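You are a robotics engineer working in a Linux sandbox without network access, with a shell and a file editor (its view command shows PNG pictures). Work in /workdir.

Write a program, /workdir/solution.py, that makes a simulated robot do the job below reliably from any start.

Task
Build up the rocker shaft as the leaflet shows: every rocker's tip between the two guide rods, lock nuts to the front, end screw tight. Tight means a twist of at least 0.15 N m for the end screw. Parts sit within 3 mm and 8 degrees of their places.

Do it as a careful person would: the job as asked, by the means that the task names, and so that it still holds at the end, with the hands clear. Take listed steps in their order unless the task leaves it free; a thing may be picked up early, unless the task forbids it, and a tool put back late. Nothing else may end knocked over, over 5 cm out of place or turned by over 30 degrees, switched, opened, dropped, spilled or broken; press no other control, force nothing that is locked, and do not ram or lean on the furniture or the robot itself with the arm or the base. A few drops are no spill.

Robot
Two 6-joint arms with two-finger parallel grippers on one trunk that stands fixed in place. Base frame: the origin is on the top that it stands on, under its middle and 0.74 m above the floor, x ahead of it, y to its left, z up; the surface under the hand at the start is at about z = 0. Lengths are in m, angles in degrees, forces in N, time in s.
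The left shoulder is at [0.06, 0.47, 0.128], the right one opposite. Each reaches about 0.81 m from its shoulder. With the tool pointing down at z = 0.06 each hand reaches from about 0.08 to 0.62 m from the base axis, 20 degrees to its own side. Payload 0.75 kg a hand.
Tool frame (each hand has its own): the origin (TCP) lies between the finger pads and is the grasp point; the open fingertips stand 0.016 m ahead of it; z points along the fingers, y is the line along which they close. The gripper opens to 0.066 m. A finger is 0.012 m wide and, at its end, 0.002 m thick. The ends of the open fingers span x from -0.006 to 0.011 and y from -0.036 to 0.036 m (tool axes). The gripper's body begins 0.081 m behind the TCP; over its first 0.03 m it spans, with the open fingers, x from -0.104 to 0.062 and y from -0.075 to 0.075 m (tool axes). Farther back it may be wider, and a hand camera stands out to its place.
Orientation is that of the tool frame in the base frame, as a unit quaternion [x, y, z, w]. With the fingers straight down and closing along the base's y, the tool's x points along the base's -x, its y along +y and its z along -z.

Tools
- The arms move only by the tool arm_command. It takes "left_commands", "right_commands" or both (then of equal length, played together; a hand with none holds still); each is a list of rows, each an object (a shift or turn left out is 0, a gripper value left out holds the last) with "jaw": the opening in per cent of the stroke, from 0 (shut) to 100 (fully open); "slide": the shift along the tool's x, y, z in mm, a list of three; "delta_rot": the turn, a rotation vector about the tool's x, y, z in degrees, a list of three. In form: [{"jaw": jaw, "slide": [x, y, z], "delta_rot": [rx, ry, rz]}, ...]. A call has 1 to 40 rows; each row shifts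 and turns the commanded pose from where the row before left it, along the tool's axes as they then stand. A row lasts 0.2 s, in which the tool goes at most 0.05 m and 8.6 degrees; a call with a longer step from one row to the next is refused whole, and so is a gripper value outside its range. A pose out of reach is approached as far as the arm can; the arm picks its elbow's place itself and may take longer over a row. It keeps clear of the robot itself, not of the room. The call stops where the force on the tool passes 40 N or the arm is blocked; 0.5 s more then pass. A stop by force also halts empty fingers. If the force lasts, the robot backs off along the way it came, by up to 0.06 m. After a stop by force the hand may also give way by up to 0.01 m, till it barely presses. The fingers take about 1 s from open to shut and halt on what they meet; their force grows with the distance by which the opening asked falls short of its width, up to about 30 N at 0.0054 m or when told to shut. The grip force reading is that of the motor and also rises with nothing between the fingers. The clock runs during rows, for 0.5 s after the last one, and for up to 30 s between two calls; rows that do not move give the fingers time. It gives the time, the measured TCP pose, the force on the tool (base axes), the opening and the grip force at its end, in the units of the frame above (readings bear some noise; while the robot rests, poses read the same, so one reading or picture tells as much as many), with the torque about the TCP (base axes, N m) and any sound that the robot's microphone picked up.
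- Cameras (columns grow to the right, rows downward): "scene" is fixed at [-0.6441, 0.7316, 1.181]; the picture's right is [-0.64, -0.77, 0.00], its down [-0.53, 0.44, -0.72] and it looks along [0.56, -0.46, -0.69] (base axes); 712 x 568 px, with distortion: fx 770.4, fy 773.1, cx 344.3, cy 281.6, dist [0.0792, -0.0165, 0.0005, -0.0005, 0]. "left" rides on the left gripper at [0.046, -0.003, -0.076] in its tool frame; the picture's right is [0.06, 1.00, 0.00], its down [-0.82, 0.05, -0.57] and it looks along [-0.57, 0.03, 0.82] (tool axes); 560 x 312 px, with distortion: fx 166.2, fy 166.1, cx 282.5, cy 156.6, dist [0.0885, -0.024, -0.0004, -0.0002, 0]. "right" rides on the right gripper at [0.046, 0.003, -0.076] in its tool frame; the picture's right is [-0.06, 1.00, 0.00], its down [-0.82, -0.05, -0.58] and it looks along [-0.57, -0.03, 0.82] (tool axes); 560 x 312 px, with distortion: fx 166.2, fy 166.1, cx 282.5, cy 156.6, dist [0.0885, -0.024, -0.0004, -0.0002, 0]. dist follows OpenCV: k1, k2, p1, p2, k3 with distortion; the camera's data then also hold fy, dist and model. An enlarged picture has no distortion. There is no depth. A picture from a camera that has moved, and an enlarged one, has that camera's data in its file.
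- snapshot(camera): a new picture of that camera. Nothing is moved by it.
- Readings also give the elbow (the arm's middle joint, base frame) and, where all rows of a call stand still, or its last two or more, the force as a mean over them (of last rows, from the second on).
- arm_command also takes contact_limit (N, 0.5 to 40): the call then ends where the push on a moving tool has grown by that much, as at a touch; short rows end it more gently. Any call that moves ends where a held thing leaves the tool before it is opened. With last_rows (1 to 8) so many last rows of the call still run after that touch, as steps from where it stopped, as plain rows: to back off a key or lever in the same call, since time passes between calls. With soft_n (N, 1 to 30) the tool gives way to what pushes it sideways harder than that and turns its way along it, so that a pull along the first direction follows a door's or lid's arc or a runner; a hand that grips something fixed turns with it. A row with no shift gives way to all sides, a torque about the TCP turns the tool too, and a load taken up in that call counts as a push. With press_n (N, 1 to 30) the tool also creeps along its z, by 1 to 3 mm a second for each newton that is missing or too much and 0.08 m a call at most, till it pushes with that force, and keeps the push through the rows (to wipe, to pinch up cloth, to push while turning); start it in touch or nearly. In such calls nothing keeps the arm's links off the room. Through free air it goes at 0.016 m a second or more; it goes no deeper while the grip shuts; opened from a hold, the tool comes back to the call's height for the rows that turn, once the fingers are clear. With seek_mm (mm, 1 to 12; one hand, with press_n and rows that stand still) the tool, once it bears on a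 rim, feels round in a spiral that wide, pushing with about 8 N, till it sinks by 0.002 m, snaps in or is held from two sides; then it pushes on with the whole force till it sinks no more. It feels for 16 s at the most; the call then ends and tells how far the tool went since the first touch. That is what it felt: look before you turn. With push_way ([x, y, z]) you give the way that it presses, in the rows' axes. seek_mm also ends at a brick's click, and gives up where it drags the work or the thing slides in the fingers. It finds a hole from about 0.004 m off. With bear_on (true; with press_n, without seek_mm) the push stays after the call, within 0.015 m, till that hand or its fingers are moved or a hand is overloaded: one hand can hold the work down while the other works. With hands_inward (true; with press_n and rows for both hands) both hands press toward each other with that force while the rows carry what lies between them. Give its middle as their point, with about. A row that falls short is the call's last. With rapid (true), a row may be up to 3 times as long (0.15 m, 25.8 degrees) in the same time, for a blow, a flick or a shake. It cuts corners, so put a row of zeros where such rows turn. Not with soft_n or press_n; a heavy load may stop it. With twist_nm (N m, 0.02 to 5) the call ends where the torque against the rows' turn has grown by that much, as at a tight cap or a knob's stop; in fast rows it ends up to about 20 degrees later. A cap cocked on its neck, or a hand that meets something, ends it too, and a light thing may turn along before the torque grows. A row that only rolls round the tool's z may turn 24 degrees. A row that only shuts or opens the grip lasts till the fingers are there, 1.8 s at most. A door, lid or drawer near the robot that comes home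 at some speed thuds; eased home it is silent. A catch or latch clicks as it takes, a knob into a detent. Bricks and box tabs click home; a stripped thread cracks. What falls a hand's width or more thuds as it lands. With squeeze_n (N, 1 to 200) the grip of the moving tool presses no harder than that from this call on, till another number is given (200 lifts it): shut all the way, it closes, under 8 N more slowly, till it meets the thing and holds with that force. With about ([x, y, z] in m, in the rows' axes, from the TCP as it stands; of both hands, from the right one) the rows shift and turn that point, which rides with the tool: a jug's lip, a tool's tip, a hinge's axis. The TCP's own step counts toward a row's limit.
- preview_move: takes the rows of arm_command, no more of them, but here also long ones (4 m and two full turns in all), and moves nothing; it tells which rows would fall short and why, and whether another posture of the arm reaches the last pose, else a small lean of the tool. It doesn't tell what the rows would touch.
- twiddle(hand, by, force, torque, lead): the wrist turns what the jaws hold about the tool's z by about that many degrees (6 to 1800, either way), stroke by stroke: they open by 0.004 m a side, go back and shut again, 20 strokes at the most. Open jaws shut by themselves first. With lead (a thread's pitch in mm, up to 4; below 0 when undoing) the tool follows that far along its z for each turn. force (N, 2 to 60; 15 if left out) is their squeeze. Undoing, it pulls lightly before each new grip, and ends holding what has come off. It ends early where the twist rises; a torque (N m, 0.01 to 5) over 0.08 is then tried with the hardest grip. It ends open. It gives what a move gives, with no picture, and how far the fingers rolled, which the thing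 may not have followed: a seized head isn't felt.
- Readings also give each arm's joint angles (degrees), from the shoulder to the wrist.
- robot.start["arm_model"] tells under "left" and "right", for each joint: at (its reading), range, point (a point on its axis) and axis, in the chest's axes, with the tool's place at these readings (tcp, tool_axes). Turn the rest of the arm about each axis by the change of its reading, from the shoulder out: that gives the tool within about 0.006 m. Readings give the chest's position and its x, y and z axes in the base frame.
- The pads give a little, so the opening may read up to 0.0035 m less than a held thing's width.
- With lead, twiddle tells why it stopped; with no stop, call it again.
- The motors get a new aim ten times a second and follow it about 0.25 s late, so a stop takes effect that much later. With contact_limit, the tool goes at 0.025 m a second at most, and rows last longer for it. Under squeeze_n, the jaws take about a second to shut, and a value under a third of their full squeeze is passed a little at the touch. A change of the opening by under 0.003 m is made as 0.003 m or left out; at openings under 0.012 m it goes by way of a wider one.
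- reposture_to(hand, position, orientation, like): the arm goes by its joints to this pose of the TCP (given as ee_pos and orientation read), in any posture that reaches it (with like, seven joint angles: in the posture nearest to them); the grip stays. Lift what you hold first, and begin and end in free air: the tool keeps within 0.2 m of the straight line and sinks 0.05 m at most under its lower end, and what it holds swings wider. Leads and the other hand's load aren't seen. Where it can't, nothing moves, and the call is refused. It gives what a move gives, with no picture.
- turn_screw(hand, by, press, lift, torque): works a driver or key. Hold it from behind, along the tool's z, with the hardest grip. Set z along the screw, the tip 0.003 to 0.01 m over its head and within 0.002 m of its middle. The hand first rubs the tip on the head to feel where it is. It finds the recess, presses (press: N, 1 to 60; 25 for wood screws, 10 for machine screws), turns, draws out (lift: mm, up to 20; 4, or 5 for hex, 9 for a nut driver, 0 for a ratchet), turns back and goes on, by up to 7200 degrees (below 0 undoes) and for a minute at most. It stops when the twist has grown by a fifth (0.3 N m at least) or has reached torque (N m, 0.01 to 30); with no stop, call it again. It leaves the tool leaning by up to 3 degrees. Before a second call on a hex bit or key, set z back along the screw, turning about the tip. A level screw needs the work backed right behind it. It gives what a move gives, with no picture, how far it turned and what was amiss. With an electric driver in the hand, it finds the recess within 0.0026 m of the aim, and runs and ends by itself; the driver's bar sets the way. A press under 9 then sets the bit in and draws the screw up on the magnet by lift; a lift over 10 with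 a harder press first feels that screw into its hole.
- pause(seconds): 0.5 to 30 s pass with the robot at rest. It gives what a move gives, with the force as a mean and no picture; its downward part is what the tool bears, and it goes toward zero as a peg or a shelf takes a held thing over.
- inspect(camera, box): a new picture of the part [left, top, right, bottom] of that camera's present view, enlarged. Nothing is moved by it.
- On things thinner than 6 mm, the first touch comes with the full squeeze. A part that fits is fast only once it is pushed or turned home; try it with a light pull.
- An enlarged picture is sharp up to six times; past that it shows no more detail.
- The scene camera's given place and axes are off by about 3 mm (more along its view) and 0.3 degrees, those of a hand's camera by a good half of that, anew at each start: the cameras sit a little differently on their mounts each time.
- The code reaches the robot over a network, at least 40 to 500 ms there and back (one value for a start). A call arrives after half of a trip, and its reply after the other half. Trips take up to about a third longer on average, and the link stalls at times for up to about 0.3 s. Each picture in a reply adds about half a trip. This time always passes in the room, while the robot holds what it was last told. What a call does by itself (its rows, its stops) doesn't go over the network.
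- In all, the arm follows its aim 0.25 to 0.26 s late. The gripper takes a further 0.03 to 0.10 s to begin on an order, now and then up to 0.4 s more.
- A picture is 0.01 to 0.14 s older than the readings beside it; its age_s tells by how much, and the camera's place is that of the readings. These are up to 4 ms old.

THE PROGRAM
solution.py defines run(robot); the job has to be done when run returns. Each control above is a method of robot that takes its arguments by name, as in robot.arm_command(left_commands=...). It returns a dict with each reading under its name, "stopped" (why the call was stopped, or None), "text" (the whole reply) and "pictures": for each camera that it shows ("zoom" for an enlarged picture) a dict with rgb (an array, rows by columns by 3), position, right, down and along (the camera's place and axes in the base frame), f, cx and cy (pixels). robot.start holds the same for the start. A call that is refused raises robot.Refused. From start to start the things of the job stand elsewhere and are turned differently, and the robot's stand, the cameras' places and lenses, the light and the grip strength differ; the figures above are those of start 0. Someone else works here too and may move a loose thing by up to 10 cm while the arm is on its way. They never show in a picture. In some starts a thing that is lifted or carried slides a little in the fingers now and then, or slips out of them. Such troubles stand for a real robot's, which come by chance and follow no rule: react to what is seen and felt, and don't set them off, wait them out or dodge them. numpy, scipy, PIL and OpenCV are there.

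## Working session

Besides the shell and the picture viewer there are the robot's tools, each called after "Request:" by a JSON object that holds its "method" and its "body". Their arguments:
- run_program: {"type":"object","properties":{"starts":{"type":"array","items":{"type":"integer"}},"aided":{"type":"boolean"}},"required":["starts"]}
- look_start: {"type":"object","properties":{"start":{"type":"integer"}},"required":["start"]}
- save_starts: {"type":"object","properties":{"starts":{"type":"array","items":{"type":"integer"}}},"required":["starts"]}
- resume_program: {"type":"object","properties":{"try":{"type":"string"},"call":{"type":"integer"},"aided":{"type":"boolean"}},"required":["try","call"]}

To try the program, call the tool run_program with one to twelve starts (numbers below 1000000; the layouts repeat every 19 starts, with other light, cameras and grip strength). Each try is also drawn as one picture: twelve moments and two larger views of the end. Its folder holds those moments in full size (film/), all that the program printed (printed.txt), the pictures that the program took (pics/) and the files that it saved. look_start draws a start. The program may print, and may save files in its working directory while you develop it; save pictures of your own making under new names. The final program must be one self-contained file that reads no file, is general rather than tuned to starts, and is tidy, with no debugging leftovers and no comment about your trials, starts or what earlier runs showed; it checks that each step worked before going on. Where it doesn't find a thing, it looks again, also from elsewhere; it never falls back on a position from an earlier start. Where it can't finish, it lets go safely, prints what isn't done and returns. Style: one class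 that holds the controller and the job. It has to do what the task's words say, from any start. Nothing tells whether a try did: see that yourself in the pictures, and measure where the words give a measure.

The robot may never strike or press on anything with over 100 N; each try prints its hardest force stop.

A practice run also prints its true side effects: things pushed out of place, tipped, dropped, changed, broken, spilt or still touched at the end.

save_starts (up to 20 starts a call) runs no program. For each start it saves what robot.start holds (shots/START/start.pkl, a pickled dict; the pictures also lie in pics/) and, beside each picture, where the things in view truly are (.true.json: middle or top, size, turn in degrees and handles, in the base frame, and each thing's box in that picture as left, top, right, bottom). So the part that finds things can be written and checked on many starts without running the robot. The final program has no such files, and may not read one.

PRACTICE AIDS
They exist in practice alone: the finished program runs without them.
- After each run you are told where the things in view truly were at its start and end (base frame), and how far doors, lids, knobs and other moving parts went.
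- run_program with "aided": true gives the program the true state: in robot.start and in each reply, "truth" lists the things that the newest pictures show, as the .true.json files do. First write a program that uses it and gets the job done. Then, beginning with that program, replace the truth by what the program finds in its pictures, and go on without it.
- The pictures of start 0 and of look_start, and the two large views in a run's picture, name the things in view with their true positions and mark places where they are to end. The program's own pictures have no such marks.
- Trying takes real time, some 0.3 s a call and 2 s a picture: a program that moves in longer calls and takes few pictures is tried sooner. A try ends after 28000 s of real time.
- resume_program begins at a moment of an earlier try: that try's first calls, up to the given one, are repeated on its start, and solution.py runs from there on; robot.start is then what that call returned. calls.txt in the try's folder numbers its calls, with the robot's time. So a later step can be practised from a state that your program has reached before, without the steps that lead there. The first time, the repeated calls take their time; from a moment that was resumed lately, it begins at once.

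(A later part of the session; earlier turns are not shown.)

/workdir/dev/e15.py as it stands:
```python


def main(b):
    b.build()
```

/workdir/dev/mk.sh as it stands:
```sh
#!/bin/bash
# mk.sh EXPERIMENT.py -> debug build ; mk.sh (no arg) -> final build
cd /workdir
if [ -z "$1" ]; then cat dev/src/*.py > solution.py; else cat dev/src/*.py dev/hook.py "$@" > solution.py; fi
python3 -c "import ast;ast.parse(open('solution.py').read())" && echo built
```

```bash
cd /workdir; cat dev/src/f_screw.py dev/src/g_job.py dev/hook.py
```

```text
    # The end screw and its key.

    def insert(self, thing, seat, R, depth):
        """Lowers the held screw or key so deep into the hole in the seat's top.

        Both are dark, so their ends are measured from higher up, where they stand clear. The
        last millimetre is felt: the end rests lightly on the rim and is nudged till it sinks.
        """
        hand, end = thing.hand, min(solid.low[2] for solid in thing.form.solids) * UP
        landmarks = [seat] + [part for part in self.stack[-3:] if part is not seat]

        def mouth():
            return seat.p + seat.form.height * UP

        def tip():
            p, axes = self.pose(thing)
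            return p + axes @ end

        def aim(height, aside=0.):
            return self.aim_for(thing, mouth() + height * UP + aside - end, R, end, CENTRED)

        self.take_turn(hand)
        self.travel(hand, self.reach_aim(hand, aim(16)))
        if seat.kind == 'block' and not self.sees(self.look_at(hand, mouth(), 70), seat):
            self.lose(seat)
            raise self.Failed('the block is no longer where it was')
        for _ in range(4):
            self.see_held(thing, landmarks)
            self.track(self.look_at(hand, mouth() + 8 * UP, 20), [thing] + landmarks)
            self.nudge(hand, aim(7))
            self.settle(hand, aim(3), 1.3, 4)
            self.track(self.look_at(hand, mouth(), 20), landmarks)
            self.nudge(hand, aim(-1.5), False)
            aside = np.zeros(3)
            for count in range(10):
                if tip()[2] < mouth()[2] - 3.2:
                    break
                if count == 2:
                    self.track(self.look_at(hand, mouth(), 20), landmarks)
                    self.touches(thing, tip(), seat, mouth()[2] - 0.3)
                aside = np.clip(0.5 * aside + 0.3 * (mouth() - tip()) * [1, 1, 0], -2.5, 2.5)
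                self.nudge(hand, aim(-4, aside), False)
            self.see_held(thing, landmarks)
            if tip()[2] < mouth()[2] - 2.5 and np.linalg.norm((tip() - mouth())[:2]) < 3:
                break
            self.shift(hand, (mouth()[2] + 16 - tip()[2]) * UP, 4)
        else:
            raise self.Failed(f'the {thing.kind} did not go into its hole')
        if depth > 7:
            self.set_jaws(hand, 0, squeeze_n=LIGHT_GRIP)
        with suppress(self.Failed):                         # it may drop home by itself
            for height in np.linspace(-4, -depth, int(depth / 8) + 2)[1:]:
                self.nudge(hand, aim(height), False)

    def turns(self, hand, grip, low, high, yaws=range(-180, 180, 3), spare=1.5):
        """Those of the yaws in which this grip can lower a thing from high to low, the best first."""
        options = []
        for yaw in yaws:
            postures = [self.posture(hand, grip, p, turn(2, yaw), spare) for p in (low, high)]
            if all(q is not None for q in postures):
                options.append((self.strain(postures[1]), yaw))
        return [yaw for _, yaw in sorted(options)]

    def handiest(self, thing, leans, turns):
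        """The plan to take a thing up that leaves the hand a good choice of turns where it has to go."""
        plans = [plan for lean in leans for plan in islice(self.plans(thing, self.grips(thing, [lean])), 3)]
        choices = [(min(len(turns(plan.hand, plan.grip)), 16), plan) for plan in plans]
        return self.first(plan for count, plan in sorted(choices, key=lambda choice: choice[1].cost - choice[0]) if count)

    def set_screw(self):
        """Takes the screw from the block and stands it in the shaft's end."""
        low, high = self.on_shaft(SCREW_DROPPED), self.on_shaft(CAP_TOP + SCREW_LENGTH + 16)
        if not any(map(self.held, SIDE)):
            screw = self.needed('screw')
            self.pick(self.handiest(screw, (22, 28, 34, 40), lambda hand, grip: self.turns(hand, grip, low, high)))
        screw = self.the('screw')
        hand = screw.hand
        self.insert(screw, self.stack[-1], turn(2, self.first(self.turns(hand, self.grip_on(screw), low, high))), 10)
        self.let_go(screw, 26)
        screw.mounted, screw.p, screw.R = True, low, np.eye(3)
        self.shift(hand, 12 * UP - 20 * self.tool(hand)[1][:, 2])

    def needed(self, kind):
        return self.search(f'the {kind}', lambda: self.the(kind))

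    def first(self, options):
        for option in options:
            return option
        raise self.Failed('no grip reaches both places')

    def upright(self, point, depth):
        """The free hand that stands most upright over a point, and its axes, with the point so deep between the tips."""
        options = []
        for hand, lean, swing in product(SIDE, range(0, 34, 2), range(-60, 45, 10)):
            R = leaning(SIDE[hand] * (90 + swing), -lean)
            postures = [self.reach(hand, point + rise * UP - R[:, 2] * (FINGERTIP[2] - depth), R, 1.5) for rise in (-6, 30)]
            if all(q is not None for q in postures) and not self.held(hand):
                options.append((lean ** 2 / 60 + self.strain(postures[0]), hand, R @ turn(2, SIDE[hand] * postures[0][5])))
        return self.first(sorted(options, key=lambda option: option[0]))[1:]

    @staticmethod
    def aim_along(point, R, depth):
        """The aim that has the point on the last joint's axis, so deep between the fingertips."""
        inside = (FINGERTIP[2] - depth) * UP
        return aim_at(point - R @ inside, R, inside, CENTRED * [1, 1, 2.5, 1, 1, 0.5])

    def over_screw(self, screw):
        """Brings the hand that will twirl the screw over it; gives that hand and its axes."""
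        hand, R = self.upright(screw.p + SCREW_HEAD * UP, 4)
        R = R @ turn(2, -STROKE_ANGLE / 2)
        self.take_turn(hand)
        self.travel(hand, self.reach_aim(hand, self.aim_along(screw.p + (SCREW_HEAD + 16) * UP, R, 4)), 28)
        self.gauge_screw(screw, hand)
        return hand, R

    def gauge_screw(self, screw, hand):
        """Measures how high the screw stands, and turns its model to the corners of its socket."""
        screw.p = self.on_shaft(screw.p[2])
        self.doubt(screw, [0.2, 0.2, 1.5, 0.1, 0.1, 0.1])
        if not self.sees(self.look_at(hand, screw.p, 26), screw, self.stack[-3:]):
            raise self.Failed('the screw is not in the shaft')
        view = self.look_at(hand, screw.p + SCREW_HEAD * UP, 10)
        self.track(view, [screw, self.stack[-1]])
        rings = [level(circle(radius, corners=96), SCREW_HEAD - 0.4) + screw.p for radius in np.linspace(2.7, 3.5, 6)]
        shades = sample(view.smooth, self.project(view, np.array(rings))).sum((0, 2))
        screw.R = turn(2, -np.degrees(np.angle(-np.fft.fft(shades)[6])) / 6)

    def twirl(self, screw, hand, R, angles):
        """Turns the screw's head between the fingertips by each angle, and then looks at it."""
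        aim = self.aim_along(screw.p + SCREW_HEAD * UP, R, 4)
        self.slide(hand, aim, 5)
        self.settle(hand, aim, 1)
        for angle in angles:
            self.set_jaws(hand, 0, squeeze_n=10)
            whole = self.opening(hand) > 8 and self.roll(hand, angle)
            self.set_jaws(hand, 21)
            if not whole:
                break
            screw.p = screw.p - angle / 360 * SCREW_PITCH * UP
            self.roll(hand, -angle)
        self.set_jaws(hand, 28)
        self.shift(hand, 16 * UP, 5)
        self.glide(hand, [self.reach_aim(hand, self.aim_along(screw.p + (SCREW_HEAD + 16) * UP, R, 4), -0.8)])
        self.gauge_screw(screw, hand)

    def run_screw_down(self):
        """Turns the screw in with the fingers till its head is nearly on the cap."""
        screw = self.the('screw')
        hand, R = self.over_screw(screw)
        for _ in range(8):
            before = screw.p[2]
            strokes = min(int((before - CAP_TOP - 1.2) / SCREW_PITCH * 360 / STROKE_ANGLE), 4)
            if strokes < 1:
                return
            self.twirl(screw, hand, R, [STROKE_ANGLE] * strokes)
            if before - 0.2 * strokes < screw.p[2] < CAP_TOP + 3:
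                return
        raise self.Failed('the screw does not run down')

    def key_turns(self, hand, grip, **options):
        top = self.the('screw').p + SCREW_HEAD * UP
        return self.turns(hand, grip, top - 5 * UP, top + 16 * UP, **options)

    def line_up_socket(self, hand, grip):
        """Backs the screw off till its socket stands so that this grip can bring the key into it."""
        screw = self.the('screw')
        for _ in range(8):
            yaws = np.array(self.key_turns(hand, grip))
            middle = np.degrees(np.angle(np.exp(1j * np.radians(yaws)).sum()))
            if abs(wrap(6 * (yaw_of(screw.R) - middle))) / 6 < 1.5 * len(yaws) - 8:
                return
            twirling, R = self.over_screw(screw)
            self.twirl(screw, twirling, R, [(yaw_of(screw.R) - middle) % 60 - 60])

    def set_key(self):
        """Takes the key from the block and stands it in the screw's socket."""
        screw = self.the('screw')
        if not any(map(self.held, SIDE)):
            key = self.needed('key')
            plan = self.handiest(key, (-35, -40, -45), self.key_turns)
            self.line_up_socket(plan.hand, plan.grip)
            self.pick(plan)
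        key = self.the('key')
        hand, grip = key.hand, self.grip_on(key)
        if not self.key_turns(hand, grip, yaws=yaw_of(screw.R) + np.arange(0, 360, 60), spare=0.5):
            self.line_up_socket(hand, grip)
        yaw = self.first(self.key_turns(hand, grip, yaws=yaw_of(screw.R) + np.arange(0, 360, 60), spare=0.5))
        self.insert(key, screw, turn(2, yaw), 6)
        self.let_go(key, 36)
        key.mounted = True
        self.shift(hand, 25 * UP - 20 * self.tool(hand)[1][:, 2], 6)

    def find_standing_key(self, key, hand):
        """Measures the key where it stands in the screw."""
        view, yaw, scores = self.close_up(hand, key), yaw_of(key.R), {}
        key.p = self.on_shaft(key.p[2])
        for more in range(-36, 37, 6):
            key.R = turn(2, yaw + more)
            edges = self.edges(view, key)
            scores[more] = self.match(view, edges, 6 / edges.pixel)[0]
        key.R = turn(2, yaw + max(scores, key=scores.get))
        self.doubt(key, [0.4, 0.4, 1.5, 2.5, 2.5, 6])
        if not self.sees(view, key, self.stack[-2:]):
            raise self.Failed('the key is not in the screw')

    def across(self, key, hand, R, height):
        """The aim with the fingers on both sides of the key's handle and the most room to turn it."""
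        y = np.cross(R[:, 2], key.R[:, 0])
        aims = [self.aim_along(key.p + key.R @ HANDLE + height * UP, np.c_[np.cross(side, R[:, 2]), side, R[:, 2]], 7)
                for side in (y / np.linalg.norm(y), -y / np.linalg.norm(y))]
        postures = [self.reach_aim(hand, aim, -0.8) for aim in aims]
        return self.first(aim for _, aim in sorted(((-SIDE[hand] * q[5], aim) for q, aim in zip(postures, aims)
                                                    if q is not None), key=lambda option: option[0]))

    def twist(self, hand):
        """The torque against a clockwise turn of the last joint, with that joint's friction."""
        return -np.dot(self.reply[hand + '_torque'], self.read_pose(hand)[1][:, 2])

    def tighten(self):
        """Turns the key by its handle, which lies loosely between the fingers, till the twist has risen."""
        key = self.the('key')
        hand, R = self.upright(key.p + key.R @ HANDLE, 7)
        self.take_turn(hand)
        for _ in range(6):
            self.travel(hand, self.reach_aim(hand, self.across(key, hand, R, 30), -0.8), 44)
            self.find_standing_key(key, hand)
            self.travel(hand, self.reach_aim(hand, self.across(key, hand, R, 25), -0.8))
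            aim = self.across(key, hand, R, 0)
            self.slide(hand, aim, 5)
            self.settle(hand, aim, 1)
            self.set_jaws(hand, 22, squeeze_n=200)
            start = self.joints(hand)[5]
            while SIDE[hand] * self.joints(hand)[5] > -155 and self.roll(hand, 12) and self.twist(hand) < TIGHT:
                pass
            tight = self.twist(hand) >= TIGHT
            key.R = turn(2, -max(abs(self.joints(hand)[5] - start) - 20, 0)) @ key.R
            self.set_jaws(hand, 44)
            self.shift(hand, 30 * UP)
            self.find_standing_key(key, hand)
            if tight:
                return
        raise self.Failed('the screw did not come tight')

    def home_turns(self, hand, grip):
        """The yaws in which this grip can put the key back into the block as it stood."""
        bottom = self.the('block').p + KEY_IN_BLOCK
        yaws = yaw_of(self.key_home) + np.array([0, 180, 10, -10, 190, 170, 20, -20, 200, 160])
        return [yaw for yaw in yaws if self.turns(hand, grip, bottom, bottom + 46 * UP, [yaw], 3)
                and self.clearance(hand, self.posture(hand, grip, bottom, turn(2, yaw)), 36, [self.the('key')]) > 0]

    def put_key_back(self):
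        key = self.the('key')
        block = self.needed('block')
        if not key.hand:
            self.pick(self.first(plan for plan in self.plans(key, self.grips(key, range(0, -56, -5)))
                                 if len(self.home_turns(plan.hand, plan.grip)) > 2))
        hand = key.hand
        self.insert(key, block, turn(2, self.first(self.home_turns(hand, self.grip_on(key)))), 30)
        self.let_go(key, 36)
        key.p, key.R = block.p + KEY_IN_BLOCK, turn(2, yaw_of(key.R))
        self.doubt(key, [1, 1, 1, 2, 2, 5])
        self.shift(hand, -HOVER * self.tool(hand)[1][:, 2], 6)
        if not self.sees(self.close_up(hand, key), key, [block]):
            raise self.Failed('the key is not in the block')

    # The job.

    def get_bearings(self):
        """Finds the furnishings and the jig, with each hand in turn, and then the parts."""
        self.find_leaflet()
        for hand in SIDE:
            self.take_turn(hand)
            self.find_jig(hand)
        with suppress(self.Failed):                         # a hidden part may show later on
            self.search('a part', lambda: not self.missing())

    def recover(self):
        """After a mishap: notes what has left the fingers and lifts what they still hold clear."""
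        for hand in SIDE:
            thing = self.held(hand)
            if thing is None:
                continue
            self.set_jaws(hand, 0, squeeze_n=200)
            if self.opening(hand) < 3:
                self.lose(thing)
                continue
            self.doubt(thing, IN_HAND)
            p = self.pose(thing)[0]
            if np.linalg.norm((p - self.jig.p)[:2]) < 15 and p[2] < SHAFT_TOP + HOVER:
                self.shift(hand, (SHAFT_TOP + HOVER - p[2]) * UP, 5)

    def persist(self, step, *arguments):
        """Does a step of the job, setting out anew after a mishap."""
        for tries_left in range(ATTEMPTS)[::-1]:
            try:
                return step(*arguments)
            except (self.Failed, self.robot.Refused) as mishap:
                with suppress(self.Failed, self.robot.Refused):
                    self.recover()
                if not tries_left:
                    raise
                print('Trying again:', mishap)

    def clear_hands(self):
        """Sets down what a hand still holds and takes both hands away from the work."""
        for hand in SIDE:
            thing = self.held(hand)
            if thing:
                self.put_key_back() if thing.kind == 'key' else self.put_down(thing)
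            self.park(hand)

    def build(self):
        steps = [('finding the jig and the parts', self.get_bearings)]
        for number, kind in enumerate(ORDER, 1):
            steps += [(f'part {number} ({kind})', self.mount, kind), (f'the check of part {number}', self.check_seat)]
        steps += [('the end screw', self.set_screw), ('running the screw down', self.run_screw_down),
                  ('setting the key', self.set_key), ('tightening', self.tighten),
                  ('putting the key back', self.put_key_back)]
        try:
            while steps:
                self.persist(*steps[0][1:])
                steps.pop(0)
            print('The rocker shaft is built up and its end screw is tight.')
        except (self.Failed, self.robot.Refused) as mishap:
            print(f'Stopped: {mishap}. Not done: {", ".join(name for name, *_ in steps)}.')
        try:
            self.persist(self.clear_hands)
        except (self.Failed, self.robot.Refused) as mishap:
            print(f'The hands are not clear: {mishap}.')


def run(robot):
    ShaftBuilder(robot).build()


# ---- debug build only ----
import pickle, sys, time, traceback, zlib, base64
np.set_printoptions(suppress=True, linewidth=220, precision=2)


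class Counter:
    def __init__(s, robot):
        s._robot = robot; s.start = robot.start; s.Refused = robot.Refused; s.n = 0; s.truth = robot.start.get('truth'); s.calls = []; s.moves = []; s.zooms = 0
    def __getattr__(s, name):
        def call(**kw):
            r = getattr(s._robot, name)(**kw); s.n += 1; s.zooms += name == 'inspect'
            s.calls.append((s.n, name, kw, {k: v for k, v in r.items() if k not in ('pictures', 'truth')}))
            if r.get('truth'): s.truth = r['truth']
            extra = [l for l in r['text'].split('\n') if l.strip() and not l.startswith(('left_', 'right_', 'chest', 'time_s', 'left joints', 'right joints'))]
            if name not in ('inspect', 'snapshot') and (r.get('stopped') or extra) and s.loud: print(f'   [{s.n} {name}]', r.get('stopped') or '', ' | '.join(extra)[:400])
            return r
        return call
    loud = True


class Debug(ShaftBuilder):
    def __init__(s, robot):
        super().__init__(Counter(robot)); s.shots = []; s.views = []; s.states = {}
    def log(s, *a):
        print(f"[{s.robot.n} t={s.reply['time_s']:.0f} v{len(s.views)}]", *a)
    def dump(s):
        d = {k: v for k, v in s.__dict__.items() if k not in ('robot', 'shots', 'views', 'states')}
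        d['reply'] = {k: v for k, v in s.reply.items() if k not in ('pictures', 'truth')}
        class P(pickle.Pickler):
            def persistent_id(_, o):
                for k, f in SHAPES.items():
                    if o is f: return k
                if isinstance(o, np.ndarray) and o.ndim == 3 and o.dtype == np.uint8: return 'rgb'
        import io; f = io.BytesIO(); P(f).dump(d); return zlib.compress(f.getvalue())
    def load(s, blob):
        import io
        class U(pickle.Unpickler):
            def persistent_load(_, k): return np.zeros((312, 560, 3), np.uint8) if k == 'rgb' else SHAPES[k]
        s.__dict__.update(U(io.BytesIO(zlib.decompress(blob))).load())
    def mark(s, tag=''):
        s.states[s.robot.n] = s.dump(); s.log('MARK', tag)
    def new_view(s, hand, picture):
        f = sys._getframe(1); names = []
        while f and len(names) < 2:
            if f.f_code.co_name not in ('photograph', 'look_at', 'new_view'): names.append(f.f_code.co_name)
            f = f.f_back
        blob = s.dump(); name = 'states%d.bin' % (len(s.shots) // 100)
        with open(name, 'ab') as f: at = f.tell(); f.write(blob)
        s.shots.append(dict(n=s.robot.n, hand=hand, blob=(name, at, len(blob)), where='<'.join(names), truth=s.robot.truth,
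                            picture={**picture, 'rgb': None}, zoom=s.robot.zooms - 1))
        v = super().new_view(hand, picture); s.views.append(None); return v
    def stat(s, hand):
        r = s.reply; return f"F={r[hand + '_ft_force']} T={r[hand + '_torque']} w={r[hand + '_gripper_width'] * 1000:.1f} g={r[hand + '_gripper_force']}"
    def err(s, hand, aim): return s.pose_error(hand, aim) / aim.weights
    def settle(s, hand, aim, *a, **k):
        n, e0 = s.robot.n, s.err(hand, aim); super().settle(hand, aim, *a, **k)
        if s.verbose and s.robot.n > n: s.log(' settle', e0, '->', s.err(hand, aim), s.robot.n - n, 'moves')
    def slide(s, hand, aim, *a, **k):
        super().slide(hand, aim, *a, **k)
        if s.verbose: s.log(' slide', aim.p, 'err', s.err(hand, aim), s.stat(hand))
    def set_jaws(s, hand, opening, **k):
        super().set_jaws(hand, opening, **k)
        if s.verbose: s.log(' jaws', opening, s.stat(hand))
    def track(s, view, bodies=None):
        found, gone = super().track(view, bodies)
        if s.verbose and bodies:
            for x in bodies:
                if x.kind != 'jig' and not (x.mounted and x.state is s.jig.state):
                    p, R = s.pose(x)
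                    s.log(' track', x.kind, 'GONE' if any(x is g for g in gone) else 'ok' if any(x is g for g in found) else 'unseen', 'p', p, 'axis', np.degrees(R[:2, 2]), 'yaw %.1f' % yaw_of(R), 'agree %.2f' % s.agreement(view, x), 'inhand' * (x.hand is not None), x.p if x.hand else '', 'jig', s.jig.p[:2])
        return found, gone
    def approach(s, plan):
        part = plan.part
        s.log('PICK' if plan.grip.width else 'RAKE %s' % plan.way, part.kind, part.p[:2], 'yaw %.0f' % yaw_of(part.R), plan.hand, 'cost %.1f' % plan.cost, plan.opening, 'lean %.0f head %.0f' % (np.degrees(np.arcsin(plan.grip.R[2, 0])), yaw_of(plan.grip.R)), plan.q)
        return super().approach(plan)
    def persist(s, step, *a):
        s.mark(step.__name__ + ' ' + ' '.join(map(str, a))); return super().persist(step, *a)
    def recover(s):
        s.log('MISHAP', sys.exc_info()[1], [f.name for f in traceback.extract_tb(sys.exc_info()[2])][1:]); return super().recover()
    def lose(s, body):
        s.log('LOSE', body.kind, s.pose(body)[0]); return super().lose(body)
    def keep(s, body, *a):
        s.log('NEW', body.kind, body.p[:2], round(yaw_of(body.R))); return super().keep(body, *a)
    def reach_under(s, lift):
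        s.log('LIFT', lift); return super().reach_under(lift)
    def match(s, *a, **k):
        r = super().match(*a, **k); s.score = r[0]; return r
    def roll(s, hand, angle):
        ok = super().roll(hand, angle)
        if abs(angle) == 12: s.log(' roll J6 %.1f twist %.2f w %.1f' % (s.joints(hand)[5], s.twist(hand), s.opening(hand)))
        return ok
    def gauge_screw(s, screw, hand):
        super().gauge_screw(screw, hand); s.log('GAUGE z %.2f yaw %.1f' % (screw.p[2], yaw_of(screw.R) % 60), s.true('end screw'))
    def put_down(s, part):
        s.log('PUT DOWN'); return super().put_down(part)
    def glide(s, hand, way, *a, **k):
        q0 = s.joints(hand); ok = super().glide(hand, way, *a, **k); q = s.joints(hand)
        s.robot.moves.append((hand, s.arms[hand].command, q, way[-1], (way[-2] if len(way) > 1 else q0), ok, any(x.hand == hand for x in s.bodies), sys._getframe(1).f_code.co_name)); return ok
    def nudge(s, hand, aim, learn=True):
        super().nudge(hand, aim, learn)
        if s.verbose and sys._getframe(1).f_code.co_name != 'settle': s.log(' nudge z %.1f' % (aim.p + aim.R @ aim.point)[2], 'err', s.err(hand, aim), s.stat(hand))
    verbose = True
    def scene(s, name, point, half=60):
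        if 'scam' not in s.__dict__: s.scam = {k: v for k, v in (s.robot.start.get('pictures', {}).get('scene') or s.robot.snapshot(camera='scene')['pictures']['scene']).items() if k != 'rgb'}
        c = s.scam; v = np.array([c['right'], c['down'], c['along']]) @ (np.array(point) / 1000 - c['position'])
        u = v[:2] / v[2] * c['f'] + [c['cx'], c['cy']]
        p = s.robot.inspect(camera='scene', box=[int(x) for x in (u[0] - half, u[1] - half * .8, u[0] + half, u[1] + half * .8)])['pictures']['zoom']
        cv2.imwrite(name + '.png', p['rgb'][:, :, ::-1])
    def true(s, *names):
        return [(t['name'][-5:], (np.array(t['centre']) * 1000).tolist(), t['yaw'], t['tilt']) for t in s.robot.truth or [] if t['name'] in names]
    def save(s):
        s.states[s.robot.n] = s.dump()
        pickle.dump(dict(shots=s.shots, states=s.states, calls=s.robot.calls, moves=s.robot.moves, start={k: v for k, v in s.robot.start.items() if k != 'pictures'}), open('rec.pkl', 'wb'))


def run(robot):
    if 'RESUME' in globals():
        b = Debug.__new__(Debug); b.robot = Counter(robot); b.shots = []; b.views = []; b.states = {}
        b.load(base64.b85decode(RESUME[1])); b.robot.n = RESUME[0]; b.__dict__.pop('verbose', 0)
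    else:
        b = Debug(robot)
    try:
        main(b)
    except Exception:
        traceback.print_exc(file=sys.stdout)
    b.save()
    print('\n' * 1500)
```

```bash
cd /workdir; dev/mk.sh dev/e15.py; cat dev/sum.sh
```

```text
built
#!/bin/bash
# sum.sh RUN [starts] : the mishaps of a run
r=$1; shift
for d in /workdir/runs/${r}_start*; do s=${d##*start}; if [ -n "$1" ] && [[ ! " $* " =~ " $s " ]]; then continue; fi
echo "=== $s"; grep -E "MISHAP|RAKE|LOSE|Stopped|Traceback|Error|arm_command\]|reposture_to\]|built up|not clear|PUT DOWN" $d/printed.txt | sed -e "s/approached as far as the arm can//; s/'//g; s/Not done: \([^,]*\),.*/ND \1/" | cut -c1-170 | awk '{k=$0; gsub(/[0-9.-]+/,"",k); if (seen[k]++<2) print}' ; done
```

Request:
{"method": "run_program", "body": {"starts": [32,37,23,30,31,33,34,35,36,20,19,25], "aided": true}}

```text
start 32: the program ran to its end; ended at 1026 s after 617 calls; force stops 0; side effects: none; picture: runs/037_start32/film.png
truly, at the start (base frame, m): thrust collar middle [0.216, 0.138, 0.005], turned 108.0 degrees; exhaust rocker middle [0.255, -0.285, 0.008], turned 118.0 degrees; shaft pedestal middle [0.32, 0.167, 0.01], turned 56.0 degrees; intake rocker middle [0.296, -0.138, 0.008], turned 130.0 degrees; spacer sleeve middle [0.214, 0.253, 0.01], turned 96.0 degrees; intake rocker middle [0.2, -0.182, 0.008], turned 80.0 degrees; shaft pedestal middle [0.2, 0.196, 0.01], turned 73.0 degrees; exhaust rocker middle [0.14, -0.301, 0.008], turned 94.0 degrees; spacer sleeve middle [0.076, 0.183, 0.01], turned 97.0 degrees; exhaust rocker middle [0.05, -0.298, 0.008], turned 71.0 degrees; intake rocker middle [0.109, -0.185, 0.008], turned 77.0 degrees; thrust collar middle [0.033, 0.087, 0.005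], turned 86.0 degrees; shaft end cap middle [0.091, 0.248, 0.006], turned 125.0 degrees; end screw middle [0.241, 0.32, 0.031], turned 83.0 degrees; hex key middle [0.172, 0.329, 0.048], turned 83.0 degrees; screw block middle [0.206, 0.324, 0.018], turned 83.0 degrees
truly, at the end (base frame, m): thrust collar middle [0.15, -0.005, 0.041], turned -31.0 degrees; exhaust rocker middle [0.152, 0.001, 0.054], turned 86.0 degrees; shaft pedestal middle [0.143, -0.005, 0.072], turned 91.0 degrees; intake rocker middle [0.152, 0.001, 0.09], turned 86.0 degrees; spacer sleeve middle [0.15, -0.005, 0.108], turned -148.0 degrees; intake rocker middle [0.152, 0.001, 0.126], turned 86.0 degrees; shaft pedestal middle [0.143, -0.005, 0.144], turned 88.0 degrees; exhaust rocker middle [0.152, 0.001, 0.162], turned 87.0 degrees; spacer sleeve middle [0.15, -0.005, 0.18], turned 173.0 degrees; exhaust rocker middle [0.152, 0.001, 0.198], turned 89.0 degrees; shaft pedestal middle [-0.086, 0.077, 0.01], turned 119.0 degrees; intake rocker middle [0.109, -0.185, 0.008], turned 77.0 degrees; shaft end cap middle [0.091, 0.248, 0.006], turned 125.0 degrees; end screw middle [0.241, 0.32, 0.031], turned 83.0 degrees; hex key middle [0.172, 0.329, 0.048], turned 83.0 degrees; screw block middle [0.206, 0.324, 0.018], turned 83.0 degrees
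edestal is out of reach
[551 t=942 v215] NEW pedestal [-84.7   77.39] 120
[567 t=962 v227] LOSE pedestal [-86.    77.23  -0.  ]
[567 t=962 v227] MISHAP the pedestal is out of reach ['mount', 'fetch', 'rake']
Trying again: the pedestal is out of reach
[575 t=972 v233] NEW pedestal [-85.28  77.79] 120
[591 t=992 v245] LOSE pedestal [-85.88  77.29  -0.  ]
[591 t=992 v245] MISHAP the pedestal is out of reach ['mount', 'fetch', 'rake']
Trying again: the pedestal is out of reach
[599 t=1002 v251] NEW pedestal [-84.82  77.3 ] 120
[615 t=1022 v263] LOSE pedestal [-86.05  77.23  -0.  ]
[615 t=1022 v263] MISHAP the pedestal is out of reach ['mount', 'fetch', 'rake']
Stopped: the pedestal is out of reach. Not done: part 11 (pedestal), the check of part 11, part 12 (intake), the check of part 12, part 13 (collar), the check of part 13, part 14 (cap), the check of part 14, the end screw, running the screw down, setting the key, tightening, putting the key back.
[615 t=1022 v263] MARK clear_hands

start 37: the program ran to its end; ended at 1378 s after 877 calls; force stops 0; side effects: none; picture: runs/037_start37/film.png
truly, at the start (base frame, m): thrust collar middle [0.223, -0.099, 0.005], turned -67.0 degrees; exhaust rocker middle [0.025, 0.166, 0.008], turned -57.0 degrees; shaft pedestal middle [-0.013, -0.084, 0.01], turned -81.0 degrees; intake rocker middle [0.101, 0.134, 0.008], turned -89.0 degrees; spacer sleeve middle [0.016, -0.259, 0.01], turned -79.0 degrees; intake rocker middle [0.164, 0.146, 0.008], turned -91.0 degrees; shaft pedestal middle [0.099, -0.194, 0.01], turned -92.0 degrees; spacer sleeve middle [0.297, -0.133, 0.01], turned -68.0 degrees; exhaust rocker middle [0.222, 0.293, 0.008], turned -66.0 degrees; shaft pedestal middle [0.168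, -0.2, 0.01], turned -96.0 degrees; intake rocker middle [0.329, 0.025, 0.008], turned -130.0 degrees; thrust collar middle [0.247, -0.014, 0.005], turned -65.0 degrees; shaft end cap middle [0.336, -0.248, 0.006], turned -62.0 degrees; end screw middle [0.158, -0.325, 0.031], turned -115.0 degrees; leaflet middle [0.437, 0.367, 0.133], turned -85.0 degrees; hex key middle [0.221, -0.354, 0.048], turned -115.0 degrees
truly, at the end (base frame, m): thrust collar middle [0.15, 0.004, 0.041], turned 179.0 degrees; exhaust rocker middle [0.149, -0.001, 0.198], turned -90.0 degrees; shaft pedestal middle [-0.013, -0.084, 0.01], turned -81.0 degrees; intake rocker middle [0.149, -0.001, 0.126], turned -87.0 degrees; spacer sleeve middle [0.15, 0.005, 0.18], turned -150.0 degrees; intake rocker middle [0.149, -0.001, 0.09], turned -86.0 degrees; shaft pedestal middle [0.157, 0.005, 0.072], turned -92.0 degrees; exhaust rocker middle [0.149, -0.001, 0.162], turned -85.0 degrees; spacer sleeve middle [0.15, 0.005, 0.108], turned 152.0 degrees; exhaust rocker middle [0.149, -0.001, 0.054], turned -87.0 degrees; shaft pedestal middle [0.157, 0.005, 0.144], turned -91.0 degrees; intake rocker middle [0.329, 0.025, 0.008], turned -130.0 degrees; thrust collar middle [0.247, -0.014, 0.005], turned -65.0 degrees; shaft end cap middle [0.336, -0.248, 0.006], turned -62.0 degrees; end screw middle [0.16, -0.325, 0.031], turned -113.0 degrees; hex key middle [0.224, -0.352, 0.048], turned -114.0 degrees
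] w=15.5 g=7.8
[870 t=1367 v343]  nudge z 25.5 err [ 0.11  0.14  0.28  0.16 -0.28  0.38] F=[2.3, 1.2, 2.7] T=[-0.12, 0.09, 0.01] w=15.5 g=7.6
[871 t=1368 v343]  nudge z 19.0 err [ 0.73  0.37  0.31  0.55 -0.75  0.27] F=[1.7, 0.4, 3.7] T=[-0.09, 0.11, 0.0] w=15.5 g=7.3
[872 t=1369 v343]  nudge z 12.5 err [-0.2   0.25  0.64  0.03 -0.1   0.28] F=[1.4, 0.8, 2.7] T=[-0.04, 0.22, 0.03] w=15.5 g=7.2
[873 t=1370 v343]  nudge z 6.0 err [ 0.93  1.37  0.32  0.69 -0.7   0.21] F=[-1.4, -1.2, 2.9] T=[-0.18, 0.04, 0.02] w=15.5 g=6.7
[874 t=1372 v343]  jaws 36 F=[0.6, 1.0, 2.2] T=[-0.13, 0.06, 0.04] w=35.6 g=0.1
[875 t=1374 v343]  slide [ 233.47 -318.76  120.37] err [ 0.1  -0.23  0.3  -0.06 -0.51 -0.11] F=[-5.4, -6.7, -0.4] T=[0.07, -0.21, -0.02] w=35.6 g=0.1
[876 t=1374 v344]  track key ok p [ 217.61 -350.83    5.63] axis [0.46 0.73] yaw -114.9 agree 0.97   jig [148.74   6.83]
[876 t=1374 v344]  track block ok p [ 217.7  -351.11    0.  ] axis [ 0.01 -0.01] yaw -114.3 agree 1.00   jig [148.74   6.83]

start 23: the program ran to its end; ended at 1607 s after 933 calls; force stops 0; side effects: none; picture: runs/037_start23/film.png
truly, at the start (base frame, m): thrust collar middle [0.103, -0.089, 0.005], turned -122.0 degrees; exhaust rocker middle [0.019, 0.247, 0.008], turned -86.0 degrees; shaft pedestal middle [0.036, -0.175, 0.01], turned -72.0 degrees; intake rocker middle [0.094, 0.061, 0.008], turned -120.0 degrees; spacer sleeve middle [0.195, -0.185, 0.01], turned -100.0 degrees; intake rocker middle [0.19, 0.146, 0.008], turned -69.0 degrees; shaft pedestal middle [0.293, -0.112, 0.01], turned -73.0 degrees; exhaust rocker middle [0.202, 0.26, 0.008], turned -93.0 degrees; spacer sleeve middle [0.119, -0.288, 0.01], turned -60.0 degrees; exhaust rocker middle [0.321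, 0.255, 0.008], turned -119.0 degrees; shaft pedestal middle [0.41, -0.081, 0.01], turned -68.0 degrees; intake rocker middle [0.281, 0.141, 0.008], turned -73.0 degrees; thrust collar middle [0.324, -0.019, 0.005], turned -89.0 degrees; shaft end cap middle [0.404, -0.142, 0.006], turned -83.0 degrees; end screw middle [0.214, -0.359, 0.031], turned -90.0 degrees; hex key middle [0.284, -0.36, 0.048], turned -90.0 degrees
truly, at the end (base frame, m): thrust collar middle [0.2, 0.005, 0.247], turned -172.0 degrees; exhaust rocker middle [0.199, -0.001, 0.198], turned -90.0 degrees; shaft pedestal middle [0.207, 0.005, 0.216], turned -91.0 degrees; intake rocker middle [0.199, -0.001, 0.09], turned -86.0 degrees; spacer sleeve middle [0.2, 0.005, 0.108], turned 84.0 degrees; intake rocker middle [0.199, -0.001, 0.234], turned -90.0 degrees; shaft pedestal middle [0.207, 0.005, 0.144], turned -89.0 degrees; exhaust rocker middle [0.199, -0.001, 0.162], turned -85.0 degrees; spacer sleeve middle [0.2, 0.005, 0.18], turned 37.0 degrees; exhaust rocker middle [0.199, -0.001, 0.054], turned -88.0 degrees; shaft pedestal middle [0.207, 0.005, 0.072], turned -91.0 degrees; intake rocker middle [0.199, -0.001, 0.126], turned -85.0 degrees; thrust collar middle [0.2, 0.005, 0.041], turned -150.0 degrees; shaft end cap middle [0.2, 0.005, 0.259], turned -162.0 degrees; end screw middle [0.2, 0.005, 0.26], turned -168.0 degrees; hex key middle [0.282, -0.353, 0.048], turned -89.0 degrees
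=[0.8, -1.1, 1.7] T=[-0.21, -0.02, -0.11] w=15.6 g=7.6
[926 t=1590 v249]  nudge z 19.0 err [ 1.17 -1.67 -1.49  0.54 -0.84 -1.26] F=[-1.4, -2.1, 2.0] T=[-0.1, 0.14, 0.17] w=15.6 g=7.0
[927 t=1591 v249]  nudge z 12.5 err [ 2.19  0.84  1.85 -0.08 -0.51 -0.3 ] F=[2.2, 1.3, 2.7] T=[0.0, 0.17, 0.02] w=15.6 g=7.6
[928 t=1593 v249]  nudge z 6.0 err [ 2.27 -1.81 -1.78 -0.17 -0.79 -0.27] F=[-3.5, -3.4, 7.7] T=[-0.01, 0.12, 0.1] w=15.6 g=7.3
[929 t=1594 v249]  jaws 36 F=[-0.5, -0.9, 3.2] T=[-0.05, 0.16, 0.0] w=35.6 g=0.1
[930 t=1597 v249]  slide [ 280.03 -381.55  131.5 ] err [ 3.05  0.49  2.78 -0.18 -0.84  0.51] F=[0.8, 1.8, -5.7] T=[0.05, -0.15, -0.05] w=35.6 g=0.0
[931 t=1597 v250]  track key ok p [ 278.98 -357.02    6.37] axis [-0.18  0.78] yaw -90.6 agree 0.97   jig [199.26   6.8 ]
[931 t=1597 v250]  track block ok p [ 279.85 -357.53    0.  ] axis [-0.  0.] yaw -90.7 agree 0.63   jig [199.26   6.8 ]
The rocker shaft is built up and its end screw is tight.
[931 t=1597 v250] MARK clear_hands

start 30: the program ran to its end; ended at 1120 s after 631 calls; force stops 0; side effects: rs screw is still touched; picture: runs/037_start30/film.png
truly, at the start (base frame, m): thrust collar middle [0.068, -0.074, 0.005], turned -68.0 degrees; exhaust rocker middle [-0.02, 0.187, 0.008], turned -99.0 degrees; shaft pedestal middle [0.098, -0.15, 0.01], turned -68.0 degrees; intake rocker middle [0.048, 0.121, 0.008], turned -108.0 degrees; spacer sleeve middle [-0.002, -0.115, 0.01], turned -56.0 degrees; intake rocker middle [0.138, 0.205, 0.008], turned -85.0 degrees; shaft pedestal middle [0.265, -0.07, 0.01], turned -94.0 degrees; exhaust rocker middle [0.063, 0.273, 0.008], turned -55.0 degrees; spacer sleeve middle [0.235, -0.154, 0.01], turned -58.0 degrees; exhaust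 rocker middle [0.205, 0.357, 0.008], turned -62.0 degrees; shaft pedestal middle [0.334, -0.02, 0.01], turned -56.0 degrees; intake rocker middle [0.304, 0.07, 0.008], turned -127.0 degrees; thrust collar middle [0.184, -0.061, 0.005], turned -90.0 degrees; shaft end cap middle [0.342, -0.106, 0.006], turned -73.0 degrees; end screw middle [0.22, -0.283, 0.031], turned -79.0 degrees; leaflet middle [0.438, 0.43, 0.133], turned -89.0 degrees
truly, at the end (base frame, m): thrust collar middle [0.15, 0.055, 0.247], turned -129.0 degrees; exhaust rocker middle [0.149, 0.049, 0.198], turned -89.0 degrees; shaft pedestal middle [0.157, 0.055, 0.144], turned -90.0 degrees; intake rocker middle [0.149, 0.049, 0.234], turned -91.0 degrees; spacer sleeve middle [0.15, 0.055, 0.18], turned -133.0 degrees; intake rocker middle [0.149, 0.049, 0.126], turned -90.0 degrees; shaft pedestal middle [0.157, 0.055, 0.216], turned -90.0 degrees; exhaust rocker middle [0.148, 0.049, 0.162], turned -93.0 degrees; spacer sleeve middle [0.15, 0.055, 0.108], turned 170.0 degrees; exhaust rocker middle [0.149, 0.049, 0.054], turned -89.0 degrees; shaft pedestal middle [0.157, 0.055, 0.072], turned -93.0 degrees; intake rocker middle [0.149, 0.049, 0.09], turned -90.0 degrees; thrust collar middle [0.15, 0.055, 0.041], turned -150.0 degrees; shaft end cap middle [0.15, 0.055, 0.259], turned 124.0 degrees; end screw middle [0.151, 0.054, 0.294], turned 133.0 degrees; leaflet middle [0.438, 0.43, 0.133], turned -89.0 degrees
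eturn super().put_down(part)
                              ~~~~~~~~~~~~~~~~^^^^^^
  File "solution.py", line 1521, in put_down
    place = self.staging_place(hand, grip, part) or next(self.free_places(hand, grip, part), part.came_from)
            ~~~~~~~~~~~~~~~~~~^^^^^^^^^^^^^^^^^^
  File "solution.py", line 1381, in staging_place
    for place in self.free_places(hand, grip, part):
                 ~~~~~~~~~~~~~~~~^^^^^^^^^^^^^^^^^^
  File "solution.py", line 1365, in free_places
    handy = self.jig.p * [0, 1, 0] + [290, SIDE[hand] * (170 if self.can_thread(hand) else -130), 0]
                                                                ~~~~~~~~~~~~~~~^^^^^^
  File "solution.py", line 1338, in can_thread
    return self.next_height() > THREADED - SHORT_FALL or self.lifts[OTHER[hand]] is not None
           ~~~~~~~~~~~~~~~~^^
  File "solution.py", line 1305, in next_height
    if ORDER[len(self.stack)] == 'cap':
       ~~~~~^^^^^^^^^^^^^^^^^
IndexError: list index out of range

start 31: the program ran to its end; ended at 1616 s after 814 calls; force stops 0; side effects: none; picture: runs/037_start31/film.png
truly, at the start (base frame, m): thrust collar middle [0.101, -0.003, 0.005], turned -118.0 degrees; exhaust rocker middle [0.054, 0.291, 0.008], turned -59.0 degrees; shaft pedestal middle [0.048, -0.127, 0.01], turned -101.0 degrees; intake rocker middle [0.1, 0.135, 0.008], turned -97.0 degrees; spacer sleeve middle [0.27, -0.102, 0.01], turned -130.0 degrees; intake rocker middle [0.209, 0.204, 0.008], turned -74.0 degrees; shaft pedestal middle [0.2, -0.13, 0.01], turned -99.0 degrees; exhaust rocker middle [0.187, 0.334, 0.008], turned -97.0 degrees; spacer sleeve middle [0.345, -0.169, 0.01], turned -120.0 degrees; exhaust rocker middle [0.268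, 0.323, 0.008], turned -94.0 degrees; shaft pedestal middle [0.379, -0.021, 0.01], turned -104.0 degrees; intake rocker middle [0.314, 0.127, 0.008], turned -110.0 degrees; thrust collar middle [0.318, 0.022, 0.005], turned -71.0 degrees; shaft end cap middle [0.324, -0.092, 0.006], turned -82.0 degrees; leaflet middle [0.44, 0.412, 0.133], turned -82.0 degrees; hex key middle [0.214, -0.316, 0.048], turned -64.0 degrees
truly, at the end (base frame, m): thrust collar middle [0.2, 0.055, 0.247], turned -149.0 degrees; exhaust rocker middle [0.199, 0.049, 0.198], turned -91.0 degrees; shaft pedestal middle [0.207, 0.055, 0.216], turned -89.0 degrees; intake rocker middle [0.199, 0.049, 0.234], turned -90.0 degrees; spacer sleeve middle [0.2, 0.055, 0.18], turned 76.0 degrees; intake rocker middle [0.199, 0.049, 0.126], turned -90.0 degrees; shaft pedestal middle [0.207, 0.055, 0.144], turned -90.0 degrees; exhaust rocker middle [0.199, 0.049, 0.162], turned -86.0 degrees; spacer sleeve middle [0.2, 0.055, 0.108], turned 87.0 degrees; exhaust rocker middle [0.199, 0.049, 0.054], turned -86.0 degrees; shaft pedestal middle [0.207, 0.055, 0.072], turned -91.0 degrees; intake rocker middle [0.199, 0.049, 0.09], turned -85.0 degrees; thrust collar middle [0.2, 0.055, 0.041], turned -119.0 degrees; shaft end cap middle [0.2, 0.055, 0.259], turned 171.0 degrees; end screw middle [0.2, 0.055, 0.26], turned 107.0 degrees; hex key middle [0.213, -0.315, 0.048], turned 118.0 degrees
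6] F=[2.2, 2.0, 1.2] T=[-0.13, 0.08, 0.0] w=23.4 g=6.5
[807 t=1601 v231]  nudge z 19.0 err [-0.13 -0.39 -0.86  0.34 -0.03 -0.48] F=[-1.0, 1.1, 3.4] T=[-0.2, 0.08, 0.04] w=23.4 g=6.6
[808 t=1603 v231]  nudge z 12.5 err [ 0.03  0.14 -0.89  0.35 -0.01 -0.44] F=[-0.3, 0.3, 2.8] T=[-0.08, 0.09, 0.05] w=23.4 g=7.0
[809 t=1604 v231]  nudge z 6.0 err [ 1.32  1.64  0.08  1.   -0.53 -0.35] F=[0.5, -0.2, 3.3] T=[-0.15, 0.04, 0.04] w=23.4 g=6.2
[810 t=1606 v231]  jaws 36 F=[1.1, 2.9, 1.4] T=[-0.1, 0.13, -0.06] w=36.2 g=0.1
[811 t=1609 v231]  slide [ 223.04 -258.53  113.85] err [ 1.57 -0.53 -1.33 -0.1  -0.13 -0.  ] F=[-4.3, -8.2, -0.3] T=[0.11, -0.19, 0.08] w=36.2 g=0.1
[812 t=1609 v232]  track key ok p [ 211.97 -313.99    5.34] axis [ 0.66 -0.61] yaw 115.7 agree 0.71   jig [198.64  55.77]
[812 t=1609 v232]  track block ok p [ 212.63 -314.44   -0.01] axis [0. 0.] yaw -63.7 agree 0.99   jig [198.64  55.77]
The rocker shaft is built up and its end screw is tight.
[812 t=1609 v232] MARK clear_hands

start 33: the program ran to its end; ended at 1671 s after 861 calls; force stops 0; side effects: none; picture: runs/037_start33/film.png
truly, at the start (base frame, m): thrust collar middle [0.126, -0.041, 0.005], turned -74.0 degrees; exhaust rocker middle [0.063, 0.267, 0.008], turned -77.0 degrees; shaft pedestal middle [0.069, -0.111, 0.01], turned -93.0 degrees; intake rocker middle [0.071, 0.145, 0.008], turned -103.0 degrees; spacer sleeve middle [0.198, -0.132, 0.01], turned -68.0 degrees; intake rocker middle [0.308, 0.09, 0.008], turned -61.0 degrees; shaft pedestal middle [0.364, -0.054, 0.01], turned -67.0 degrees; exhaust rocker middle [0.183, 0.219, 0.008], turned -54.0 degrees; spacer sleeve middle [0.135, -0.149, 0.01], turned -116.0 degrees; exhaust rocker middle [0.236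, 0.349, 0.008], turned -64.0 degrees; shaft pedestal middle [0.273, -0.149, 0.01], turned -60.0 degrees; intake rocker middle [0.273, 0.244, 0.008], turned -109.0 degrees; thrust collar middle [0.301, -0.052, 0.005], turned -68.0 degrees; shaft end cap middle [0.21, -0.194, 0.006], turned -118.0 degrees; end screw middle [0.09, -0.303, 0.031], turned -67.0 degrees; hex key middle [0.155, -0.276, 0.048], turned -67.0 degrees
truly, at the end (base frame, m): thrust collar middle [0.2, 0.055, 0.247], turned -105.0 degrees; exhaust rocker middle [0.199, 0.049, 0.198], turned -89.0 degrees; shaft pedestal middle [0.207, 0.055, 0.216], turned -91.0 degrees; intake rocker middle [0.199, 0.049, 0.234], turned -90.0 degrees; spacer sleeve middle [0.2, 0.055, 0.108], turned 178.0 degrees; intake rocker middle [0.199, 0.049, 0.126], turned -86.0 degrees; shaft pedestal middle [0.207, 0.055, 0.072], turned -89.0 degrees; exhaust rocker middle [0.199, 0.049, 0.054], turned -86.0 degrees; spacer sleeve middle [0.2, 0.055, 0.18], turned 105.0 degrees; exhaust rocker middle [0.199, 0.049, 0.162], turned -89.0 degrees; shaft pedestal middle [0.207, 0.055, 0.144], turned -93.0 degrees; intake rocker middle [0.199, 0.049, 0.09], turned -88.0 degrees; thrust collar middle [0.2, 0.055, 0.041], turned -151.0 degrees; shaft end cap middle [0.2, 0.055, 0.259], turned 92.0 degrees; end screw middle [0.2, 0.055, 0.26], turned 165.0 degrees; hex key middle [0.155, -0.278, 0.048], turned 113.0 degrees
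4, 2.3, 3.4] T=[0.08, 0.16, -0.02] w=23.4 g=6.1
[854 t=1653 v226]  nudge z 19.0 err [ 0.89  2.12  0.34  0.49 -1.08 -0.03] F=[-0.8, -0.2, 2.5] T=[-0.09, 0.05, -0.02] w=23.4 g=5.9
[855 t=1655 v226]  nudge z 12.5 err [ 0.34  0.34 -0.34  0.65 -0.94 -0.21] F=[1.9, -0.2, 2.9] T=[-0.08, 0.17, -0.01] w=23.4 g=6.2
[856 t=1656 v226]  nudge z 6.0 err [ 0.24  0.09  0.49  0.19 -0.13 -0.19] F=[3.4, 0.8, 2.2] T=[-0.11, 0.15, 0.1] w=23.4 g=6.2
[857 t=1657 v226]  jaws 36 F=[2.0, 0.2, 1.1] T=[0.01, 0.08, 0.0] w=36.4 g=0.0
[858 t=1660 v226]  slide [ 193.63 -306.25  113.25] err [-0.67  0.29  0.45  0.21 -0.02 -0.12] F=[-6.7, -1.3, -2.1] T=[0.11, -0.18, -0.12] w=36.4 g=0.1
[859 t=1660 v227]  track key ok p [ 147.96 -281.01    5.43] axis [-0.01  0.54] yaw 114.7 agree 0.67   jig [196.83  49.82]
[859 t=1660 v227]  track block ok p [ 148.07 -280.64   -0.  ] axis [-0.01  0.  ] yaw -67.7 agree 0.99   jig [196.83  49.82]
The rocker shaft is built up and its end screw is tight.
[859 t=1660 v227] MARK clear_hands

start 34: the program ran to its end; ended at 1330 s after 751 calls; force stops 0; side effects: none; picture: runs/037_start34/film.png
truly, at the start (base frame, m): thrust collar middle [0.062, -0.059, 0.005], turned -69.0 degrees; exhaust rocker middle [0.062, 0.221, 0.008], turned -118.0 degrees; shaft pedestal middle [0.084, -0.129, 0.01], turned -100.0 degrees; intake rocker middle [0.142, 0.2, 0.008], turned -87.0 degrees; spacer sleeve middle [0.093, -0.239, 0.01], turned -95.0 degrees; intake rocker middle [0.084, 0.07, 0.008], turned -77.0 degrees; shaft pedestal middle [0.343, -0.018, 0.01], turned -101.0 degrees; exhaust rocker middle [0.199, 0.305, 0.008], turned -54.0 degrees; spacer sleeve middle [0.343, -0.149, 0.01], turned -101.0 degrees; exhaust rocker middle [0.276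, 0.296, 0.008], turned -84.0 degrees; shaft pedestal middle [0.408, -0.091, 0.01], turned -59.0 degrees; intake rocker middle [0.212, 0.187, 0.008], turned -80.0 degrees; thrust collar middle [0.294, 0.039, 0.005], turned -102.0 degrees; shaft end cap middle [0.395, -0.156, 0.006], turned -53.0 degrees; end screw middle [0.159, -0.31, 0.031], turned -85.0 degrees; leaflet middle [0.445, 0.409, 0.133], turned -95.0 degrees
truly, at the end (base frame, m): exhaust rocker middle [0.199, 0.049, 0.162], turned -89.0 degrees; shaft pedestal middle [0.207, 0.055, 0.216], turned -89.0 degrees; intake rocker middle [0.199, 0.049, 0.126], turned -88.0 degrees; spacer sleeve middle [0.2, 0.055, 0.18], turned 136.0 degrees; intake rocker middle [0.199, 0.049, 0.234], turned -91.0 degrees; shaft pedestal middle [0.207, 0.055, 0.144], turned -91.0 degrees; exhaust rocker middle [0.199, 0.049, 0.198], turned -90.0 degrees; spacer sleeve middle [0.2, 0.055, 0.108], turned 149.0 degrees; exhaust rocker middle [0.198, 0.049, 0.054], turned -93.0 degrees; shaft pedestal middle [0.207, 0.055, 0.072], turned -93.0 degrees; intake rocker middle [0.199, 0.049, 0.09], turned -88.0 degrees; thrust collar middle [0.2, 0.055, 0.247], turned -13.0 degrees; shaft end cap middle [0.2, 0.055, 0.259], turned -143.0 degrees; end screw middle [0.2, 0.055, 0.26], turned 83.0 degrees; hex key middle [0.228, -0.306, 0.048], turned -86.0 degrees; screw block middle [0.193, -0.309, 0.018], turned -86.0 degrees
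  0.45] F=[-1.0, 1.1, 2.3] T=[-0.12, 0.06, 0.0] w=23.4 g=6.8
[744 t=1314 v217]  nudge z 19.0 err [ 0.52  0.46 -0.22  0.04 -0.36  0.64] F=[1.8, 1.0, 2.8] T=[-0.09, 0.2, 0.01] w=23.4 g=7.1
[745 t=1316 v217]  nudge z 12.5 err [ 1.56  0.32 -0.83 -0.   -1.1   0.64] F=[-0.4, 1.7, 3.7] T=[0.0, 0.18, -0.1] w=23.4 g=6.5
[746 t=1317 v217]  nudge z 6.0 err [ 0.7   0.74 -0.59  0.23 -0.27  1.01] F=[1.3, 0.5, 3.1] T=[-0.1, 0.18, 0.08] w=23.4 g=7.5
[747 t=1318 v217]  jaws 36 F=[-1.6, 0.5, 1.9] T=[0.02, -0.05, -0.12] w=36.3 g=0.0
[748 t=1321 v217]  slide [ 266.56 -349.04  114.61] err [ 1.31 -0.19  0.14 -0.25 -0.29  0.1 ] F=[-7.9, 0.2, 0.3] T=[0.1, -0.2, -0.06] w=36.3 g=0.1
[749 t=1321 v218]  track key ok p [ 228.43 -308.92    5.66] axis [0.3  0.01] yaw -84.4 agree 0.66   jig [201.69  50.75]
[749 t=1321 v218]  track block ok p [ 228.88 -308.71    0.01] axis [-0. -0.] yaw -85.1 agree 0.99   jig [201.69  50.75]
The rocker shaft is built up and its end screw is tight.
[749 t=1321 v218] MARK clear_hands

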